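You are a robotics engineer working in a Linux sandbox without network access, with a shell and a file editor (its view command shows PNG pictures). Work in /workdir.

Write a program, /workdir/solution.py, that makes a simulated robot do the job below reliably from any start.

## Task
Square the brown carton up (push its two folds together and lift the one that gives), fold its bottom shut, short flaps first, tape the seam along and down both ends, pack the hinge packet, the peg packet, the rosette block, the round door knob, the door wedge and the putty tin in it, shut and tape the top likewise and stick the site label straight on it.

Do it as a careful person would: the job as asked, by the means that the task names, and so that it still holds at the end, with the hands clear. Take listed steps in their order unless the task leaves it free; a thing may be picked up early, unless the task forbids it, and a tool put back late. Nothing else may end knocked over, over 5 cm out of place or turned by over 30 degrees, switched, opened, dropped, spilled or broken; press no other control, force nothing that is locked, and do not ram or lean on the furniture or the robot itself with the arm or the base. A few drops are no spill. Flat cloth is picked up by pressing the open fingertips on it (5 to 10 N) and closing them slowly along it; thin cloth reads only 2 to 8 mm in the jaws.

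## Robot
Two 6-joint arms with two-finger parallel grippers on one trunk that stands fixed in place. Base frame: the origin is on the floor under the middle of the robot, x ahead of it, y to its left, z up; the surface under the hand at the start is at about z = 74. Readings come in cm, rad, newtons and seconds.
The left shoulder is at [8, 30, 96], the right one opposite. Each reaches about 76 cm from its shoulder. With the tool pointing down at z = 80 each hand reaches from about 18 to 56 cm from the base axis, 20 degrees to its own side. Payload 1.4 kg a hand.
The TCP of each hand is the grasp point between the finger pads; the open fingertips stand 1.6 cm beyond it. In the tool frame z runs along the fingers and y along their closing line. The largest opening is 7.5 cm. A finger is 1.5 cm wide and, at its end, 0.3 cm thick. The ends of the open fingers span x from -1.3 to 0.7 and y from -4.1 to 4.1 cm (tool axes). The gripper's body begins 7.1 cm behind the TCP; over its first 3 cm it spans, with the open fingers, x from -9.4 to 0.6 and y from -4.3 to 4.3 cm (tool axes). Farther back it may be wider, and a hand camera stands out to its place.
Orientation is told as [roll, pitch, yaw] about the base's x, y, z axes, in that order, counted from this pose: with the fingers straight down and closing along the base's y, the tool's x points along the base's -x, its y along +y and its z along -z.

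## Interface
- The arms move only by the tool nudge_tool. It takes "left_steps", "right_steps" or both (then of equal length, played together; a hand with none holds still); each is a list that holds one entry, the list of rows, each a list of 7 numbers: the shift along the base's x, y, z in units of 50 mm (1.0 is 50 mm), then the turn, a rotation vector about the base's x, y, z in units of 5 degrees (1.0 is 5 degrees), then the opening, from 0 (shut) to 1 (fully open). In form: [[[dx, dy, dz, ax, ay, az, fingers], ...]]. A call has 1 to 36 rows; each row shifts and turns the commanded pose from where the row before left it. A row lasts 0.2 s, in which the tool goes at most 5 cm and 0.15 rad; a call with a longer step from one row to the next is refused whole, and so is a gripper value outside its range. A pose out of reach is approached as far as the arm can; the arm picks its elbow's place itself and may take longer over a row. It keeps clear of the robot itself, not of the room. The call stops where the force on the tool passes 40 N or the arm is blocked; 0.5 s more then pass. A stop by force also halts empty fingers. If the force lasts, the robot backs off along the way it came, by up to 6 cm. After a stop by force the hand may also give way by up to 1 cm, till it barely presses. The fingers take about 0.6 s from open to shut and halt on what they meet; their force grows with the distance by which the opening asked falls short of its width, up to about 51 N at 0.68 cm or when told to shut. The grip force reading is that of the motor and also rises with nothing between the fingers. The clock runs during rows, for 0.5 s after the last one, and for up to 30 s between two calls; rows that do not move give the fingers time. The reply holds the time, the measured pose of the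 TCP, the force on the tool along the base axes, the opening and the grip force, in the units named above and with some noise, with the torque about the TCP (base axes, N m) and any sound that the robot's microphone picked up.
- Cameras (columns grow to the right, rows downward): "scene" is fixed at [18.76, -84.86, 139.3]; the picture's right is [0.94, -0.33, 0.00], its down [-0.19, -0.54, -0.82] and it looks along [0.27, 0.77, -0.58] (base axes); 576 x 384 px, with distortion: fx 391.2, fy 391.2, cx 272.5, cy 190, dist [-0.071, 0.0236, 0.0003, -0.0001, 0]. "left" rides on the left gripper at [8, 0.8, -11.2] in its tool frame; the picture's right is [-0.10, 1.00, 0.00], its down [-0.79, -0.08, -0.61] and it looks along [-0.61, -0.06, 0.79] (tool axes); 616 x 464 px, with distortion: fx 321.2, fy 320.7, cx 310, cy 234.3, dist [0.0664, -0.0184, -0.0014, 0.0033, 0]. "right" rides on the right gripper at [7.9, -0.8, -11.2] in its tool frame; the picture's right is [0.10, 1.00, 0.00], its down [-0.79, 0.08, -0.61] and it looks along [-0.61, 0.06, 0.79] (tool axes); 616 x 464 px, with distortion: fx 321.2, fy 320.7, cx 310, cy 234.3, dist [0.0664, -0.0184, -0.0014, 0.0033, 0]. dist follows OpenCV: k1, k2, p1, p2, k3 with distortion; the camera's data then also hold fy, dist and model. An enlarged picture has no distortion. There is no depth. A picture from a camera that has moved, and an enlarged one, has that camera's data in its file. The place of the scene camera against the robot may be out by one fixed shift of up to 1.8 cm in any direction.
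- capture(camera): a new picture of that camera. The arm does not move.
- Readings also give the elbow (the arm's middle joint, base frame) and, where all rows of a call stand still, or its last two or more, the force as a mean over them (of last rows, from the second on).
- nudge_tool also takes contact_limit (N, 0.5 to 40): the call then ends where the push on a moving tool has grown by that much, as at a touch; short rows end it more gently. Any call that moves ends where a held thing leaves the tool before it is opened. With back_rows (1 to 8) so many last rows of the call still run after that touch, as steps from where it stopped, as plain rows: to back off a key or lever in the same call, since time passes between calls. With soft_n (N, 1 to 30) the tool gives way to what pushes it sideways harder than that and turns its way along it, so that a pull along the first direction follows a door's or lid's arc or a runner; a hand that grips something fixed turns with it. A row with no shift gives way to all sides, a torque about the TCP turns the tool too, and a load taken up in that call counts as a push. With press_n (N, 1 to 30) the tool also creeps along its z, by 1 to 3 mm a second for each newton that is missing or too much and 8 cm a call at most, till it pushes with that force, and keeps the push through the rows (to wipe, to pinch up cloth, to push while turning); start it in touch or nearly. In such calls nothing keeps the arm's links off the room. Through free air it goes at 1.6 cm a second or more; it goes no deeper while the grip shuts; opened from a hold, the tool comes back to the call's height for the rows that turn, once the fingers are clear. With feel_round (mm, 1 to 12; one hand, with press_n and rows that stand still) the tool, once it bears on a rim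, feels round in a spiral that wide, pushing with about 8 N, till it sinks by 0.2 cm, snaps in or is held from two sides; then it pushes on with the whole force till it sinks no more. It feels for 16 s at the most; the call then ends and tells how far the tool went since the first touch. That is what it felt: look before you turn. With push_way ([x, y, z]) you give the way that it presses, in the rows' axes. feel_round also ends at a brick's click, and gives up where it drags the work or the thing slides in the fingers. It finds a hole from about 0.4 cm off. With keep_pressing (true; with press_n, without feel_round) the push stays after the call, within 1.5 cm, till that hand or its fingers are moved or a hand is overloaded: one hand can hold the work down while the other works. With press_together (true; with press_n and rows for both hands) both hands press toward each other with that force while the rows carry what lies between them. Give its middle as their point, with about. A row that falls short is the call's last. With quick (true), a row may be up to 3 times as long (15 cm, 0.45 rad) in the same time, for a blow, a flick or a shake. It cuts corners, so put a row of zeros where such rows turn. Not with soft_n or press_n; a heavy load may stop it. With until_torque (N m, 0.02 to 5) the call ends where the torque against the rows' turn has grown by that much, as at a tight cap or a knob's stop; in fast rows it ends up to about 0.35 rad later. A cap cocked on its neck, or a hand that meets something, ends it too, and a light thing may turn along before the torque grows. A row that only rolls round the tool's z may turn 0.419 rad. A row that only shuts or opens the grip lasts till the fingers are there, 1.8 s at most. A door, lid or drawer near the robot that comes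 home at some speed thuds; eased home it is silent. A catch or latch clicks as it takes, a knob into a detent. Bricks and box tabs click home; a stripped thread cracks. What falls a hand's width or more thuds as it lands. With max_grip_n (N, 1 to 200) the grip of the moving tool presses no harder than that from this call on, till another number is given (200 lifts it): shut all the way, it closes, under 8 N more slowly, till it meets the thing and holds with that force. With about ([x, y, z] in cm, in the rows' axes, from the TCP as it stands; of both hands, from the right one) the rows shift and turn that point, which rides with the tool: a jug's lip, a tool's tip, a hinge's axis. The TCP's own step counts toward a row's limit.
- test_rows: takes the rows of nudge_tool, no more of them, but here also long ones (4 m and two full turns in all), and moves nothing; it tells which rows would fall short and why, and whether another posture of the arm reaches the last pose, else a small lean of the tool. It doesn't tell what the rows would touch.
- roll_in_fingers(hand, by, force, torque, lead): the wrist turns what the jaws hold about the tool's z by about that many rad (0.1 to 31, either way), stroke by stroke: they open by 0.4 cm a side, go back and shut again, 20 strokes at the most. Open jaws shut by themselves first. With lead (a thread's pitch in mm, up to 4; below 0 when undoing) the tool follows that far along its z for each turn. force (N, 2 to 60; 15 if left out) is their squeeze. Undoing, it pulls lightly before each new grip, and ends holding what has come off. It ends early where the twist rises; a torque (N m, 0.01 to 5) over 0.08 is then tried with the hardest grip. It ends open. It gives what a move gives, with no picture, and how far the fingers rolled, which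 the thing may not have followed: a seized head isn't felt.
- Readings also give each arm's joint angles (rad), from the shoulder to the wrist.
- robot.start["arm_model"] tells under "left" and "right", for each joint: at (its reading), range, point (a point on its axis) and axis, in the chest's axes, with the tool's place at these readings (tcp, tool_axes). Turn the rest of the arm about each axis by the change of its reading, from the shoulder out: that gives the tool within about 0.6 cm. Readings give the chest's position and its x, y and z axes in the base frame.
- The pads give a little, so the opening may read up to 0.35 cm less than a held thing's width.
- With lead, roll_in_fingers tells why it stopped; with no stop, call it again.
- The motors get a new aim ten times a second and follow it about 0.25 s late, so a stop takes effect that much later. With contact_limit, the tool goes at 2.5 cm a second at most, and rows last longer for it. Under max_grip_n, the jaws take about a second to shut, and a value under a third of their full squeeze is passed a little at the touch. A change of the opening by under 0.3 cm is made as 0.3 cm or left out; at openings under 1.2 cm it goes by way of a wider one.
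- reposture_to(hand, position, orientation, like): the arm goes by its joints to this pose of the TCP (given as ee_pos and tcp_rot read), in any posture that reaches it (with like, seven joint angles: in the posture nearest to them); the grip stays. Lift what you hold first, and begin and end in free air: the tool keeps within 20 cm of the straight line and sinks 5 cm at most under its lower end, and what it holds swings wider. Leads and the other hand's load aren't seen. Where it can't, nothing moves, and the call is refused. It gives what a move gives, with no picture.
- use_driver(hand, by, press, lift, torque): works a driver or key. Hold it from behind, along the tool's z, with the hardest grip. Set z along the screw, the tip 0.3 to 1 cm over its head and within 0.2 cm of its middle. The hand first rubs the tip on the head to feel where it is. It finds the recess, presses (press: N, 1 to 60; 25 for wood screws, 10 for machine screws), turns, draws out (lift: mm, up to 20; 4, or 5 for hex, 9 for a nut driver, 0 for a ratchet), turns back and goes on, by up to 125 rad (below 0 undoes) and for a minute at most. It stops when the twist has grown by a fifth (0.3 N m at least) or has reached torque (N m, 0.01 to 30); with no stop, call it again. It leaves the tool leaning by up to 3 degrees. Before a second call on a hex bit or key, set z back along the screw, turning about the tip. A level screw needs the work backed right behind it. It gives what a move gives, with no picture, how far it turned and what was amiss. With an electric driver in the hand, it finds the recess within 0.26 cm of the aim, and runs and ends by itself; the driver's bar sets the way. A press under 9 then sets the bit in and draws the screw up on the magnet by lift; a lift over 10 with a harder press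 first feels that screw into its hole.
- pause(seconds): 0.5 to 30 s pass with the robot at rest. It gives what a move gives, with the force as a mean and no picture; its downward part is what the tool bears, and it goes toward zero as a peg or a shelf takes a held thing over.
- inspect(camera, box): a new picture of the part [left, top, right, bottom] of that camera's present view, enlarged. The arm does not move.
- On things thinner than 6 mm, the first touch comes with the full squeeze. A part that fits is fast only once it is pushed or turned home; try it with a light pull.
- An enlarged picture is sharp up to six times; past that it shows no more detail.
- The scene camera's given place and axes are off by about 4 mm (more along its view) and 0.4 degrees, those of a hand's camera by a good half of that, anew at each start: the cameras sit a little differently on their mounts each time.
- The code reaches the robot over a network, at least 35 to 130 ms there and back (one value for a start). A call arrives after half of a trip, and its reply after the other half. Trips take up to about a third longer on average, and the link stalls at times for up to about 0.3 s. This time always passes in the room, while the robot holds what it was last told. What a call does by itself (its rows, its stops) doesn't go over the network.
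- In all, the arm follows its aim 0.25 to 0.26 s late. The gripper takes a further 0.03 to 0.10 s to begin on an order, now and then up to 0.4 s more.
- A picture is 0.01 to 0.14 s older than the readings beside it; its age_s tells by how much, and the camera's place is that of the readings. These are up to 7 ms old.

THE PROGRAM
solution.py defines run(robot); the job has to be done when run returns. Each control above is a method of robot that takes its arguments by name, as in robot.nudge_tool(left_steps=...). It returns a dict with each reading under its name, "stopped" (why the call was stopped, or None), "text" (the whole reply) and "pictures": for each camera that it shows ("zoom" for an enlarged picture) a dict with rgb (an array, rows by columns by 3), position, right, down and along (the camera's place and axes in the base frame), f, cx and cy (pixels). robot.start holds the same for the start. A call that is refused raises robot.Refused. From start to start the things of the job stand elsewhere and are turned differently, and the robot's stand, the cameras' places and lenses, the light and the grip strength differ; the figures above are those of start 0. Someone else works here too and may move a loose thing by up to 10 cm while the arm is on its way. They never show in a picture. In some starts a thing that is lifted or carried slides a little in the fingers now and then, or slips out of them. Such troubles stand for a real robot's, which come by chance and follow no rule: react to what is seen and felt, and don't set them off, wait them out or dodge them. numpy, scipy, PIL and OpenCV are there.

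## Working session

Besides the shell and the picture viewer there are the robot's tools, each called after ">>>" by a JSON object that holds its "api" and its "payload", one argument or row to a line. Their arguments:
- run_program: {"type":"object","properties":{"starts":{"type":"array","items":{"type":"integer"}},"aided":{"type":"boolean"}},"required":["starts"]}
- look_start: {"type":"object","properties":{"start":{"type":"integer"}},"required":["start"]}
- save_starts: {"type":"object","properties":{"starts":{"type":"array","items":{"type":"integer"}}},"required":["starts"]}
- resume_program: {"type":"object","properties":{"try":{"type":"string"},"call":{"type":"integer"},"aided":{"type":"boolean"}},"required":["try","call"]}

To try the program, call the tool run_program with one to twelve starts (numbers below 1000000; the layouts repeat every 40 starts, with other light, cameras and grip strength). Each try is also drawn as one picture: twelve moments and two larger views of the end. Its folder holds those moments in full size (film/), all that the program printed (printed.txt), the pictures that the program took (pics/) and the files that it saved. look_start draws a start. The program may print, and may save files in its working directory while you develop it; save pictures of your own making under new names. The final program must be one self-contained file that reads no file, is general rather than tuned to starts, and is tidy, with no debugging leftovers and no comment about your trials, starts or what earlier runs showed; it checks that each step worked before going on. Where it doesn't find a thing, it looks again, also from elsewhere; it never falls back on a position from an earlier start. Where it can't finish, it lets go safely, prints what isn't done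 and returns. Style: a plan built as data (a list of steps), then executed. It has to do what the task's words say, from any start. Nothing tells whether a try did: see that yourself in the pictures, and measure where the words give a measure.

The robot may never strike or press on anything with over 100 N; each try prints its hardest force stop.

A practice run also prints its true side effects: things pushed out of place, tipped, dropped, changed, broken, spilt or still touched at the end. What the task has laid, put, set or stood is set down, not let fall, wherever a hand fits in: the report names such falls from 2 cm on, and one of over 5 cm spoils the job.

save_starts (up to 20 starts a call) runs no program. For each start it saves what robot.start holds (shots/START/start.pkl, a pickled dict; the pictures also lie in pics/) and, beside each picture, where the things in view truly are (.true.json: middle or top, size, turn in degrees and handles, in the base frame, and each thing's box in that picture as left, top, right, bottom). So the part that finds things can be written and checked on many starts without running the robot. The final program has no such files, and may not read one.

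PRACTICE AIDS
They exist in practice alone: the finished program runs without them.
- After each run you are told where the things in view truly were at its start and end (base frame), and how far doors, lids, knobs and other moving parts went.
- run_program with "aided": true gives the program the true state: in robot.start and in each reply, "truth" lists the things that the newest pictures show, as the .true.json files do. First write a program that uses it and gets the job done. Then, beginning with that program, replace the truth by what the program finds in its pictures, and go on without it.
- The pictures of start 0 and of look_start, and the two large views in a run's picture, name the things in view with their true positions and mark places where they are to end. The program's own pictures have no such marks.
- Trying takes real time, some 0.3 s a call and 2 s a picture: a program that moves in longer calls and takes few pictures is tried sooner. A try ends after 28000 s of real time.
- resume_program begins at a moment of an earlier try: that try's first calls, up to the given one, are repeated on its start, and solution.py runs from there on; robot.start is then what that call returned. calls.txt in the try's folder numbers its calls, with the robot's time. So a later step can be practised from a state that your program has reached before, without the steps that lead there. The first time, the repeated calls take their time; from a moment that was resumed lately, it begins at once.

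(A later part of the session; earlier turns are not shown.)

```bash
cd /workdir && ls src dev && wc -l src/*.py dev/*.py && cat src/e_carton.py
```

```text
dev:
aid.py
b.sh
ba.py
bb.py
c.sh
c1.py
cal_test.py
dry.py
dv.py
e1.py
e10.py
e11.py
e12.py
e13.py
e14.py
e2.py
e3.py
e4.py
e5.py
e6.py
e7.py
e8.py
e9.py
ed.py
geo.py
l.sh
last.sh
lay.py
lib.py
mk.sh
off.py
p.sh
r.py
s1.py
s2.py
s3.py
s3_old.py
sq.py
sq2.py
t1.py
tn.py
truth.py
v.sh
x1.py
x2.py
x3.py
x4.py

src:
a_base.py
b_calib.py
c_room.py
d_see.py
e_carton.py
f_turn.py
g_tape.py
   343 src/a_base.py
   200 src/b_calib.py
   201 src/c_room.py
    20 src/d_see.py
   268 src/e_carton.py
    67 src/f_turn.py
   160 src/g_tape.py
    75 dev/aid.py
    69 dev/ba.py
    41 dev/bb.py
    27 dev/c1.py
    19 dev/cal_test.py
    49 dev/dry.py
    21 dev/dv.py
    19 dev/e1.py
    19 dev/e10.py
    15 dev/e11.py
    33 dev/e12.py
     8 dev/e13.py
    23 dev/e14.py
    32 dev/e2.py
    25 dev/e3.py
    37 dev/e4.py
    29 dev/e5.py
    31 dev/e6.py
    22 dev/e7.py
     4 dev/e8.py
    19 dev/e9.py
    10 dev/ed.py
    17 dev/geo.py
    25 dev/lay.py
   452 dev/lib.py
    44 dev/off.py
     7 dev/r.py
    96 dev/s1.py
    39 dev/s2.py
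    30 dev/s3.py
    31 dev/s3_old.py
    37 dev/sq.py
    35 dev/sq2.py
    52 dev/t1.py
    23 dev/tn.py
    92 dev/truth.py
     1 dev/x1.py
     1 dev/x2.py
    68 dev/x3.py
    18 dev/x4.py
  2954 total


# ---------------------------------------------------------------- making up the carton

def reach(hand, poses):
    return min(joints(hand, *pose[:2])[1] for pose in poses)


def first_in_reach(hand, options, poses_of):
    """The first option whose poses are well within reach, or else the best one."""
    return max(options, key=lambda option: min(0.15, reach(hand, poses_of(option))))


def squaring_place(bot):
    """Where the flat carton leaves the right hand room beside the feeder and the left one room before the robot."""
    flat = bot.things['carton']
    least = max(45.0, bot.known['front edge'] + 16.7 + 7 * sin(max(flat.yaw, 0)))
    return vec(max(flat.place[0], least), min(flat.place[1], max(1.0, bot.things['feeder'].centre[1] + 39)), TABLE)


def shove_right(bot):
    """Two left fingertips push the flat carton by its left fold, on a curve that takes out some of its turn."""
    def plan():
        flat, blocks = bot.things['carton'], blocks_of(bot, 'carton')
        fold = flat.place + (LONG + SHORT + 1.3) * flat.axes[:, 1] + 0.3 * Z

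        def merit(option):
            p, R = option
            return min(0.3, *(room(body('left', joints('left', p + up * Z, R)[0], 6), blocks) for up in (0, 2, 4))) + \
                10 * min(0.1, reach('left', [(p + 5 * Z, R)]))

        tools = [turn(Z, flat.yaw) @ turn(X, roll) @ rpy(0, 0, -90) for roll in (-20, -12, -5)]
        p, R = max(((tip(fold + aside * flat.axes[:, 2], R), R) for aside in (0, 1, -1) for R in tools), key=merit)
        return dict(left=(p + 5 * Z, R, 0.8)), flat, p, R

    _, flat, p, R = approach(bot, 'carton', plan)
    bot.go('left', (p,), step=1.2, settle=2)
    way, place, yaw = [], flat.place, flat.yaw
    while place[1] > squaring_place(bot)[1] + 0.5:
        place, yaw = place - turn(Z, yaw) @ Y, yaw - np.clip(yaw, -0.8, 0.8)
        F = turn(Z, yaw - flat.yaw)
        way.append((place + F @ (p - 0.7 * flat.axes[:, 1] - flat.place), F @ R))
    bot.go('left', *way)
    bot.go('left', (bot.left.aim[0] + Y + 5 * Z,))
    bot.things['carton'] = flat.but(place=place, yaw=yaw)


def shove_ahead(bot):
    """A left fingertip pushes the flat carton away from the robot by the middle of its near edge."""
    def plan():
        flat = bot.things['carton']
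        R = turn(Z, flat.yaw) @ turn(Y, -8) @ rpy(0, 0, -90)
        p = tip(flat.place + (WALL + FLAP + 1.5) * flat.axes[:, 2] + 0.4 * Z, R)
        return dict(left=(p + 5 * Z, R, 1)), flat, p

    _, flat, p = approach(bot, 'carton', plan)
    ahead, distance = -flat.axes[:, 2], squaring_place(bot)[0] - flat.place[0]
    bot.go('left', (None, None, 0), (p,), step=1.2, settle=2)
    bot.go('left', (p + (distance + 0.9) * ahead,), (p + distance * ahead + 5 * Z,), step=1)
    bot.things['carton'] = flat.but(place=flat.place + distance * ahead)


def bring_carton(bot):
    """Slides the flat carton to where both hands have room to work on it."""
    for _ in range(4):
        ahead, right = np.abs(squaring_place(bot) - bot.things['carton'].place)[:2]
        if ahead < 1 and right < 3.5:
            return
        (shove_ahead if right < 3.5 else shove_right)(bot)
        find_carton(bot)
    raise Trouble('the flat carton is out of the way of the hands')


def prong(flat, angle, R, depth, push=0.0, down=0.0):
    """The pose at which the lower of the open right fingers bears the right fold, raised by an angle."""
    right = -flat.axes[:, 1]
    up, out = right * cos(angle) + Z * sin(angle), right * sin(angle) - Z * cos(angle)
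    hinge = flat.place + (LONG + SHORT * sin(flat.skew)) * right + CARD * Z
    corner = hinge + CARD * out + 2 * SHORT * up + 2 * flat.axes[:, 2]
    slope = max(angle, 60)
    return tip(corner - depth * (right * cos(slope) + Z * sin(slope)) + 2.5 * R[:, 1], R), R, 5 / 7.5, -push * right - down * Z


def press_ledge(bot, ledge, near):
    """Feels for the table, goes in just over the lower flap and presses on it; lower if it has come onto the upper one."""
    bot.go('left', (ledge + 1.2 * near,), (None, None, None, -3 * Z), step=0.4, rest=1)
    table = bot.left.pose()[0][2]
    for height in (0.45, 0.25, 0.1):
        p = level(ledge, table + height)
        bot.go('left', (p + 1.2 * near + 0.2 * Z, None, None, NONE), (p + 0.8 * near,), step=0.5, settle=2)
        bot.go('left', (p - 0.5 * near,), step=0.5, settle=1)
        z = bot.left.pose()[0][2]
        bot.go('left', (p - 0.5 * near - 0.25 * Z, None, None, -4 * Z), (None, None, None, -15 * Z - 3 * near), step=0.5)
        note('ledge', table - ledge[2], z - table, bot.left.pose()[0][2] - table)
        if bot.left.pose()[0][2] < table + 0.35:
            return
        bot.go('left', (p + 0.7 * Z, None, None, NONE), (p + 1.2 * near + 0.7 * Z,), step=0.5)
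    raise Trouble('the left hand has not found the ledge of the lower flap')


def square_up(bot):
    """Pushes the right fold of the flat carton toward the left one, lifts it and bends the walls past square.

    A left fingertip holds the other side down, by the ledge where the lower long flap stands out.
    """
    def plan():
        flat = bot.things['carton']
        right, near, start = -flat.axes[:, 1], flat.axes[:, 2], 90 + flat.skew
        forks = [turn(Z, flat.yaw) @ turn(X, 30) @ rpy(0, pitch) for pitch in range(-12, -56, -6)]
        RR = first_in_reach('right', forks, lambda R: [prong(flat, angle, R, 2.2) for angle in (40, 90, 139)])
        RL = turn(Z, flat.yaw) @ turn(Y, -33) @ rpy(0, 0, -90)
        ledge = tip(flat.place + (1.5 + SHORT * sin(flat.skew)) * right + (WALL + FLAP + 0.15) * near, RL)
        fold = prong(flat, start, RR, 0.2 + start / 20)[0]
        return dict(left=(ledge + near + 5 * Z, RL, 1), right=(fold + 1.5 * right + 6 * Z, RR, 1)), flat, ledge, fold

    hover, flat, ledge, fold = approach(bot, 'carton', plan)
    right, near, start, R = -flat.axes[:, 1], flat.axes[:, 2], 90 + flat.skew, hover['right'][1]
    bot.move([(*hover['left'][:2], 0), (ledge + 1.2 * near + Z,)], [(*hover['right'][:2], 5 / 7.5), (fold + 1.5 * right,)], step=1.2, settle=2)
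    press_ledge(bot, ledge, near)
    bot.go('right', (fold,), (None, None, None, -4 * right), step=0.6)
    bot.go('right', *[prong(flat, angle, R, 0.2 + angle / 20, 4.5 - angle / 25) for angle in line(start, 40, 5)], step=0.8)
    spy(bot, '40')
    bot.go('right', *[prong(flat, angle, R, 2.2, 2.5) for angle in (55, 72, 90)], step=1.5)
    spy(bot, '90')
    bot.go('right', *[prong(flat, angle, R, 2.2, 2, down) for angle, down in ((105, 1), (120, 2), (132, 4), (139, 5))], step=1.5, rest=2)
    spy(bot, '139')
    bot.go('right', *[prong(flat, angle, R, 2.2) for angle in (125, 110, 95, 80)], step=1)
    p = prong(flat, 72, R, 1.2)[0]
    bot.move([(None, None, None, NONE), (ledge + 1.5 * near + 3 * Z,)], [(p,), (p + 3 * right + 5 * Z,)], step=2)
    bot.things['carton'] = flat.but(place=flat.place + (SHORT * sin(flat.skew) + 1.5) * right, skew=-10.0)
    require(find_carton(bot, 'skew').skew > -30, 'the carton has not stayed open')


def pinch(bot, *hands):
    """Shuts the fingers on a flap; where they halt early, they get a second and a third go."""
    for _ in range(3):
        bot.move(**{h: [(None, None, 0)] for h in hands}, rest=2)
        loose = [h for h in hands if bot.arm[h].opening > 0.6]
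        if not loose:
            break
        note('loose', bot.left.opening, bot.right.opening)
        bot.move(**{h: [(None, None, min(1, bot.arm[h].opening / 7.5 + 0.15))] for h in loose}, rest=1)
    require(all(0.1 < bot.arm[h].opening < 1.2 for h in hands), 'a flap is not in the fingers')


def stand_up(bot):
    """Takes the lying carton by the flap of its roof and stands it on the far end, at the work place."""
    box = bot.things['carton']
    up, along, toward = box.axes.T
    depth = WALL + 0.35 if box.lower[0] > 45 else WALL + FLAP + 0.15

    def tool(angle, yaw):
        F = turn(Z, yaw) @ turn(Y, angle)
        return frame(F @ vec(cos(50), -sin(50), 0), F @ Z)

    start = box.centre + (SHORT + 0.1) * (up * cos(box.skew) + along * sin(box.skew)) + 10.9 * toward + 4 * along
    end = bot.known['work place'] + vec(SHORT + 0.1, 4, 0)
    first = max((20, 24, 28, 32), key=lambda angle: min(0.3, clearance(bot, 'left', (start + 4.8 * toward, tool(angle, box.yaw)), 5, [])))

    def stage(angle, lift=0.0):
        share = max(0, angle - first) / (90 - first)
        height = TABLE + (10.9 + depth) * sin(angle) + (start[2] - TABLE) * cos(angle) * (0.93 if share else 1) + lift
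        return level((start - 1.5 * toward) * (1 - share) + end * share, height), tool(max(angle, first), box.yaw * (1 - share))

    travel(bot, left=(start + 4.8 * toward, tool(first, box.yaw), 0.7))
    bot.go('left', (start,), step=2)
    spy(bot, 'at')
    bot.go('left', (start + 2 * Z, None, 0.45), stage(first - 4, 1.2), step=1, rest=1)
    spy(bot, 'lifted')
    pinch(bot, 'left')
    spy(bot, 'pinch')
    bot.go('left', *[stage(angle) for angle in (first + 8, 45, 60, 75)], stage(86, 1), step=2)
    bot.go('left', stage(90, -0.3), step=1, settle=1)
    spy(bot, 'down')
    bot.go('left', (None, None, 0.8), rest=3)
    p, R = bot.left.aim
    bot.go('left', (p + vec(-0.7, 2, 5), turn(Y, -20) @ R), (p + vec(-10, 16, 7), turn(Y, -25) @ R), step=1.5)
    bot.things['carton'] = box.but(place=bot.known['work place'], yaw=0.0, pitch=0.0)
    find_carton(bot, 'skew')


def true_up(bot):
    """Pinches both short flaps, racks the walls past square and back, and breaks the creases of these flaps."""
    box, place = bot.things['carton'], bot.known['work place']
    height = box.centre[2] + 10.6

    def grip(hand, place, yaw, skew, up=0.0):
        return level(place + turn(Z, yaw) @ Y * LONG * SIDE[hand], height + up), rpy(0, -33, yaw + skew)

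    travel(bot, **{h: (*grip(h, box.place, box.yaw, box.skew, 6), 1) for h in HANDS})
    bot.both(lambda h: [grip(h, box.place, box.yaw, box.skew)], step=2.5)
    pinch(bot, *HANDS)
    bot.both(lambda h: [grip(h, place, -15, 45)])
    spy(bot, 'racked')
    bot.both(lambda h: [(*grip(h, place, 0, 0), 0, -2.5 * Z)], settle=0)
    for hand in HANDS:
        p, R = grip(hand, place, 0, 0)
        crease = level(p, box.centre[2] + WALL - 0.2)
        bot.go(hand, *[(crease + F @ (p - crease), F @ R) for F in (turn(X, angle * SIDE[hand]) for angle in (15, 30, 42, 25, 5))], step=1.5)
        spy(bot, 'creased')
    bot.both(lambda h: [(None, None, 0.6, NONE)], rest=2)
    bot.both(lambda h: [grip(h, place, 0, 0, 6)])
    bot.things['carton'] = box.but(place=place, yaw=0.0, skew=0.0, upper=(15, 15, 0, 0))
    require(abs(find_carton(bot, 'skew').skew) < 9, 'the carton is not square')


def fold_short_flaps(bot, depth, hold):
    """Folds both short flaps at once, far enough past shut that they spring back to lie level."""
    box = bot.things['carton']

    def stage(hand, angle, push=0.0, away=0.0):
        out = box.axes[:, 1] * SIDE[hand]
        R = end_on(out, np.interp(angle, [0, 90, 130, 160], [50, 45, 35, 12]))
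        face = out * cos(angle) + Z * sin(angle)
        p = box.centre + out * (LONG + 0.15 + away) + Z * (WALL - 0.2) + 6.2 * (Z * cos(angle) - out * sin(angle))
        return tip(p, R), R, 1, -push * face

    travel(bot, **{h: stage(h, 0, away=3)[:3] for h in HANDS})
    bot.both(lambda h: [stage(h, angle, 5.5 * min(1, angle / 45)) for angle in np.linspace(10, depth, 10)], step=1.5)
    bot.wait(hold)
    spy(bot, 'over')
    bot.both(lambda h: [stage(h, angle) for angle in (130, 110, 90, 70, 45)], step=1.5)
    bot.things['carton'] = box.but(upper=(88, 88, 0, 0))
    require(min(find_carton(bot, 'skew', 'short flaps').upper[:2]) > 80, 'the short flaps have sprung back')


def fold_long_flaps(bot):
    """Bends both long flaps by their ends. The right fingers come to lie on the near flap, which frees the left hand
    to straddle the seam and hold both flaps shut."""
    box = bot.things['carton']
    goal = box.but(place=taping_place(bot), yaw=0.0, skew=0.0, upper=[90] * 4)

    def stage(hand, angle, opening, push=0.0, share=1.0, back=0.0, up=0.0, roll=None, tilt=0.0):
        F = turn(Z, box.yaw + (goal.yaw - box.yaw) * share)
        out, side = F @ Y * SIDE[hand], -F @ X * SIDE[hand]
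        lean, end, radius = {'left': (72, 9.8, 5.6), 'right': (60, 8.5, 6.0)}[hand]
        face = side * cos(angle) + Z * sin(angle)
        R = turn(np.cross(side, Z), angle if roll is None else roll) @ end_on(out, lean + tilt)
        p = box.centre + (goal.place - box.place) * share + Z * (WALL + 0.15) + side * SHORT + out * (end + back)
        p = p + (radius + up) * (Z * cos(angle) - side * sin(angle)) + CARD / 2 * face
        return tip(p, R), R, opening / 7.5, -push * face

    def straddle(angle, push=0.0, up=0.0):
        R = end_on(Y, 40)
        p = goal.centre + 8.5 * Y + Z * (WALL + CARD + 6.3 * cos(angle) + up)
        return tip(p, R), R, 2 * (SHORT + 0.1 - 6.3 * sin(angle)) / 7.5, -push * Z

    travel(bot, **{h: stage(h, 0, 6, share=0, back=4, up=2, roll=15 * (h == 'right'))[:3] for h in HANDS})
    bot.both(lambda h: [stage(h, 0, 6, share=0)], settle=1)
    pinch(bot, *HANDS)
    spy(bot, 'pinch')
    bot.both(lambda h: [stage(h, angle, 0, push, share) for angle, push, share in
                        ((0, 0, 0.4), (12, 4, 0.5), (24, 6, 0.6), (36, 6, 0.8), (48, 5, 1))], step=1.5)
    spy(bot, '48')
    bot.go('left', stage('left', 58, 0, 7, roll=56), stage('left', 68, 0, 8, roll=58), step=1.5)
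    spy(bot, 'near')
    bot.go('right', stage('right', 56, 0, 7), stage('right', 63, 0, 10), step=1.5)
    spy(bot, 'trap')
    bot.move([stage('left', 63, 1.0, roll=56), stage('left', 63, 1.0, back=3, roll=50, tilt=2)], [stage('right', 63, 0, 13)], step=1.2)
    spy(bot, 'out')
    bot.go('left', stage('left', 35, 3, back=3, up=4, roll=15, tilt=-15), straddle(60, up=4.5), step=3)
    bot.go('left', straddle(60, up=0.8), straddle(62, 6), straddle(66, 14), step=1)
    spy(bot, 'straddle')
    bot.go('right', stage('right', 63, 0.9, 2), stage('right', 63, 0.9, back=4.5), stage('right', 50, 0.9, back=6, up=3, tilt=-8), step=1.5)
    spy(bot, 'right out')
    bot.go('left', straddle(73, 15), straddle(81, 16), straddle(90, 19), step=1)
    bot.things['carton'] = goal
    require(min(find_carton(bot, 'skew', 'long flaps', hands=['right']).upper[2:]) > 83, 'the long flaps are not shut')
```

```bash
cd /workdir && cat src/a_base.py
```

```text
"""Makes up a flat carton, packs it, tapes it shut and labels it, with two arms.

Lengths are in cm, angles in degrees (joint angles in rad), forces in N; all in the base frame.
"""
import re

import cv2
import numpy as np
from scipy.sparse import coo_matrix
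from scipy.sparse.csgraph import connected_components
from scipy.spatial.distance import cdist
from scipy.spatial.transform import Rotation

TABLE = 74.0
HANDS = ('left', 'right')
SIDE = {'left': 1.0, 'right': -1.0}
X, Y, Z = np.eye(3)
NONE = np.zeros(3)
DOWN = np.diag([-1.0, 1.0, -1.0])


class Trouble(Exception):
    """A step did not give what it should."""


def require(condition, message):
    if not condition:
        raise Trouble(message)


# ---------------------------------------------------------------- geometry

def vec(*values):
    return np.array(values, float)


def norm(v):
    return np.linalg.norm(v, axis=-1)


def unit(v):
    return np.asarray(v, float) / norm(v)


def sin(degrees):
    return np.sin(np.radians(degrees))


def cos(degrees):
    return np.cos(np.radians(degrees))


def wrap(degrees, period=360):
    return (degrees + period / 2) % period - period / 2


def heading(v):
    return np.degrees(np.arctan2(v[1], v[0]))


def level(p, z):
    return vec(p[0], p[1], z)


def spin(v):
    """Rotation matrix of a rotation vector."""
    return cv2.Rodrigues(np.asarray(v, float))[0]


def rotvec(R):
    return Rotation.from_matrix(R).as_rotvec()


def turn(axis, degrees):
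    return spin(unit(axis) * np.radians(degrees))


def rpy(roll=0.0, pitch=0.0, yaw=0.0):
    """Tool axes, counted from fingers down; a negative pitch points them ahead."""
    return turn(Z, yaw) @ turn(Y, pitch) @ turn(X, roll) @ DOWN


def frame(z, y):
    x = unit(np.cross(y, z))
    return np.column_stack([x, np.cross(unit(z), x), unit(z)])


def tip(p, R):
    """The TCP for fingertips at p."""
    return p - 1.6 * R[:, 2]


# ---------------------------------------------------------------- the arms

LIMITS = np.array([[-2.58, 3.01], [-1.53, 2.05], [0.04, 3.05], [-1.53, 1.53], [0.04, 3.10], [-2.05, 2.05]])
STIFFNESS = vec(80, 80, 80, 11, 10, 10)
SLACK = vec(0.007, 0.020, 0.017, 0.017, 0.013, 0.013)
WRIST = vec(4.4, 0, 16.63)


def chain(hand, q):
    """Tool position and axes, and each joint's point and axis, at the joint angles q."""
    s = SIDE[hand]
    axes = [-s * Z, Y, Y, Y, s * X, s * Z]
    links = [vec(6, 30 * s, 96), 2 * X, 26.4 * Z, vec(24.5, 0, 6.0), -7.4 * Z, NONE]
    p, R, points, ways = NONE, np.eye(3), [], []
    for link, axis, angle in zip(links, axes, q - vec(0, 0, 1, 1, 1, 0) * np.pi / 2):
        p = p + R @ link
        points.append(p)
        ways.append(R @ axis)
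        R = R @ spin(axis * angle)
    R = R @ DOWN
    return p + R @ WRIST, R, np.array(points), np.array(ways)


def joints(hand, p, R):
    """Joint angles for a tool pose, and their least distance from a limit (below 0: out of reach)."""
    s = SIDE[hand]
    w = p - R @ WRIST - vec(6, 30 * s, 96)
    azimuth = np.arctan2(w[1], w[0])
    L = spin(-azimuth * Z) @ R
    side = np.arcsin(np.clip(L[1, 2], -1, 1))
    pitch = (np.arctan2(-L[2, 2], L[0, 2]) + 2.0) % (2 * np.pi) - 2.0
    M = (spin((pitch - np.pi / 2) * Y) @ spin(side * X)).T @ L @ DOWN
    r, h = np.hypot(w[0], w[1]) - 2 - 7.4 * np.cos(pitch), w[2] + 7.4 * np.sin(pitch)
    d, upper, lower = np.hypot(r, h), 26.4, np.hypot(24.5, 6.0)
    bend = np.arccos(np.clip((d * d - upper ** 2 - lower ** 2) / (2 * upper * lower), -1, 1))
    shoulder = np.arctan2(r, h) - np.arctan2(lower * np.sin(bend), upper + lower * np.cos(bend))
    elbow = bend + np.arctan2(6.0, 24.5)
    q = vec(-s * azimuth, shoulder, elbow, pitch - shoulder - elbow + np.pi / 2, np.pi / 2 + s * side,
            s * np.arctan2(M[1, 0], M[0, 0]))
    return q, min(np.min(q - LIMITS[:, 0]), np.min(LIMITS[:, 1] - q), (upper + lower - d) / 5)


def read_pose(reading, hand):
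    return np.array(reading[hand + '_ee_pos']), rpy(*np.degrees(reading[hand + '_tcp_rot']))


class Arm:
    """One arm: where it is meant to be, and the command that brings its soft joints there."""

    def __init__(self, hand, reading):
        self.hand = hand
        self.offset = np.zeros(6)
        self.point = 1.2 * Z
        self.load = (0.0, NONE)
        self.held = np.zeros((0, 4))
        self.astray = False
        self.grip = min(1.0, reading[hand + '_opening'] / 7.5)
        self.read(reading)
        self.restart()

    def read(self, reading):
        self.read_at = read_pose(reading, self.hand)
        self.opening = reading[self.hand + '_opening']

    def restart(self):
        """After a stop the robot's command is its present pose."""
        self.sent, self.aim = self.read_at, self.pose()
        self.way, self.bias, self.push = np.zeros(6), np.zeros(6), NONE

    def angles(self):
        return joints(self.hand, *self.read_at)[0] + self.offset

    def pose(self):
        return chain(self.hand, self.angles())[:2]

    def tips(self):
        p, R = self.pose()
        return p + 1.6 * R[:, 2]

    def levers(self, q, point):
        p, R, points, axes = chain(self.hand, q)
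        return np.cross(axes, p + R @ point - points) / 100

    def felt(self):
        """The hand's push on its work, from how far the joints trail their command."""
        q = self.angles()
        lag = joints(self.hand, *self.sent)[0] + self.offset - q - SLACK * self.way
        torque = STIFFNESS * lag - self.levers(q, self.load[1])[:, 2] * self.load[0]
        weight = 1 / (STIFFNESS * SLACK + 0.2)
        return np.linalg.lstsq(self.levers(q, self.point) * weight[:, None], torque * weight, rcond=None)[0]

    def command(self, q, push):
        """The pose to ask for; where a joint meets its limit, the others keep the work point in place."""
        torque = self.levers(q, self.point) @ push + self.levers(q, self.load[1])[:, 2] * self.load[0]
        wish = q - self.offset + SLACK * self.way + self.bias + torque / STIFFNESS
        held = np.clip(wish, LIMITS[:, 0], LIMITS[:, 1])
        if np.any(held != wish):
            levers = self.levers(q, self.point).T
            held[:3] += np.linalg.lstsq(levers[:, :3], levers @ (wish - held), rcond=0.08)[0]
        return chain(self.hand, held)[:2]


def swing(hand, start, end, lift=0.0):
    """Waypoints from one pose to another, evenly through the joints."""
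    q0, q1 = joints(hand, *start)[0], joints(hand, *end)[0]
    count = int(np.abs(q1 - q0).max() / 0.12) + 1
    way = []
    for share in np.arange(1, count + 1) / count:
        p, R = chain(hand, q0 + (q1 - q0) * share)[:2]
        way.append((p + Z * lift * np.sin(np.pi * share), R))
    return way


def finely(poses, stages):
    """The stages, with as many between them as keep every row within the robot's longest step."""
    fine = []
    for stage in stages:
        steps = [(p - p0, rotvec(R @ R0.T)) for (p0, R0, *_), (p, R, _) in zip(poses, stage)]
        count = max(int(max(norm(shift) / 4.9, norm(angle) / 0.147)) + 1 for shift, angle in steps)
        fine += [[(p - shift * rest, spin(-angle * rest) @ R, opening) for (p, R, opening), (shift, angle) in zip(stage, steps)]
                 for rest in np.arange(count)[::-1] / count]
        poses = stage
    return fine


def rows_of(start, goals):
    return [np.r_[(p - p0) / 5, np.degrees(rotvec(R @ R0.T)) / 5, opening].tolist()
            for (p0, R0, *_), (p, R, opening) in zip([start, *goals], goals)]


class Bot:
    """The robot, with its readings and pictures put right by what the survey has found."""

    def __init__(self, robot):
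        self.robot = robot
        self.arm = {h: Arm(h, robot.start) for h in HANDS}
        self.left, self.right = self.arm['left'], self.arm['right']
        self.mount = {camera: np.zeros(6) for camera in (*HANDS, 'scene')}
        self.heard = ''
        self.known = {}
        self.things = {}

    def take(self, reply):
        for arm in self.arm.values():
            arm.read(reply)
        self.heard += ' '.join(line for line in reply['text'].split('\n') if 'heard' in line)
        return reply

    def wait(self, seconds):
        self.take(self.robot.pause(seconds=seconds))

    def send(self, goals, **options):
        """Plays (position, axes, opening) goals for each hand; False if a touch or a block has cut them short."""
        arms, todo, mishaps = [self.arm[h] for h in goals], list(zip(*goals.values())), 0
        while todo:
            todo = finely([arm.sent for arm in arms], todo)
            size = int(np.ceil(len(todo) / np.ceil(len(todo) / 36)))
            rows = {arm.hand + '_steps': [rows_of(arm.sent, part)] for arm, part in zip(arms, zip(*todo[:size]))}
            reply = self.take(self.robot.nudge_tool(**rows, **options))
            short = 'out of reach' in reply['text']
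            cut = re.search(r'row (\d+)', reply['stopped'] or reply['text']) if reply['stopped'] or short else None
            size = min(size, int(cut[1])) if cut else size
            for arm, (p, R, opening) in zip(arms, todo[size - 1]):
                arm.sent, arm.grip = arm.read_at if reply['stopped'] else (p, R), opening
                if short and f'{arm.hand} hand out of reach' in reply['text']:
                    arm.sent, arm.astray = arm.command(arm.angles(), arm.push), True
            mishaps += bool(cut)
            if mishaps > 8 or reply['stopped'] and 'left the tool' not in reply['stopped']:
                for arm in arms:
                    arm.restart()
                return False
            todo = todo[size - bool(reply['stopped']):]
        return True

    def move(self, left=None, right=None, step=3.0, turn_step=0.11, rest=0, settle=0, **options):
        """Straight legs through waypoints (position, axes, opening, push); None keeps a value."""
        ways = {h: way for h, way in zip(HANDS, (left, right)) if way is not None}
        goals = {h: [] for h in ways}
        now = {h: (*self.arm[h].aim, self.arm[h].grip, self.arm[h].push) for h in ways}
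        q = {h: joints(h, *self.arm[h].aim)[0] for h in ways}
        for k in range(max(len(way) for way in ways.values())):
            given = {h: (*(way[k] if k < len(way) else ()), *[None] * 4) for h, way in ways.items()}
            to = {h: [old if new is None else new for old, new in zip(now[h], given[h])] for h in ways}
            legs = {h: (to[h][0] - now[h][0], rotvec(to[h][1] @ now[h][1].T), to[h][3] - now[h][3]) for h in ways}
            count = max(int(max(norm(shift) / step, norm(angle) / turn_step, norm(push) / 2.5) - 1e-6) + 1
                        for shift, angle, push in legs.values())
            for h, (shift, angle, push) in legs.items():
                arm = self.arm[h]
                for share in np.arange(1, count + 1) / count:
                    ahead = self.solve(h, now[h][0] + shift * share, spin(angle * share) @ now[h][1], to[h][2])
                    arm.way = np.clip(arm.way + (ahead - q[h]) / 0.002, -1, 1)
                    q[h] = ahead
                    goals[h].append((*arm.command(ahead, now[h][3] + push * share), to[h][2]))
            now = to
        for h in ways:
            goals[h] += goals[h][-1:] * rest
            self.arm[h].aim, self.arm[h].push = tuple(now[h][:2]), now[h][3]
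        done = self.send(goals, **options)
        require(done or 'contact_limit' in options, 'a move was stopped')
        for _ in range(settle if done else 0):
            self.settle(ways)
        return done

    def regain(self):
        """In free air: gives a hand whose command is no longer known exactly a new one."""
        for arm in self.arm.values():
            if getattr(arm, 'astray', False) and not norm(arm.push):
                p, R = arm.sent
                try:
                    self.take(self.robot.reposture_to(hand=arm.hand, position=p.tolist(),
                                                      orientation=Rotation.from_matrix(R @ DOWN).as_euler('xyz').tolist()))
                    arm.astray = False
                except self.robot.Refused:
                    pass

    def solve(self, hand, p, R, opening):
        q, margin = joints(hand, p, R)
        require(margin > -0.12, f'the {hand} hand cannot reach {np.round(p)}')
        return q

    def settle(self, hands):
        """Takes out what friction has left between the aim and the readings."""
        goals = {}
        for h in hands:
            arm = self.arm[h]
            p, R = arm.pose()
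            if norm(p - arm.aim[0]) > 0.12 or norm(rotvec(R @ arm.aim[1].T)) > 0.02:
                q = joints(h, *arm.aim)[0]
                gap = np.clip(q - arm.angles(), -0.05, 0.05)
                off = np.abs(gap) > 0.0015
                arm.bias = arm.bias + off * gap * np.where(gap * arm.way > 0, 0.9, 0.4)
                arm.way = np.where(off, np.sign(gap), arm.way)
                goals[h] = [(*arm.command(q, arm.push), arm.grip)] * 2
        if goals:
            require(self.send(goals), 'a move was stopped')

    def go(self, hand, *way, **options):
        return self.move(**{hand: way}, **options)

    def both(self, way_of, **options):
        return self.move(*(way_of(h) for h in HANDS), **options)

    def look(self, camera, box=None):
        """A new picture, or an enlarged part of one."""
        if box is None:
            picture = self.robot.capture(camera=camera)['pictures'][camera]
        else:
            picture = self.robot.inspect(camera=camera, box=[int(v) for v in box])['pictures']['zoom']
        view = View(camera, picture, self.arm)
        view.correct(self.arm[camera].offset if camera in HANDS else None, self.mount[camera])
        return view
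```

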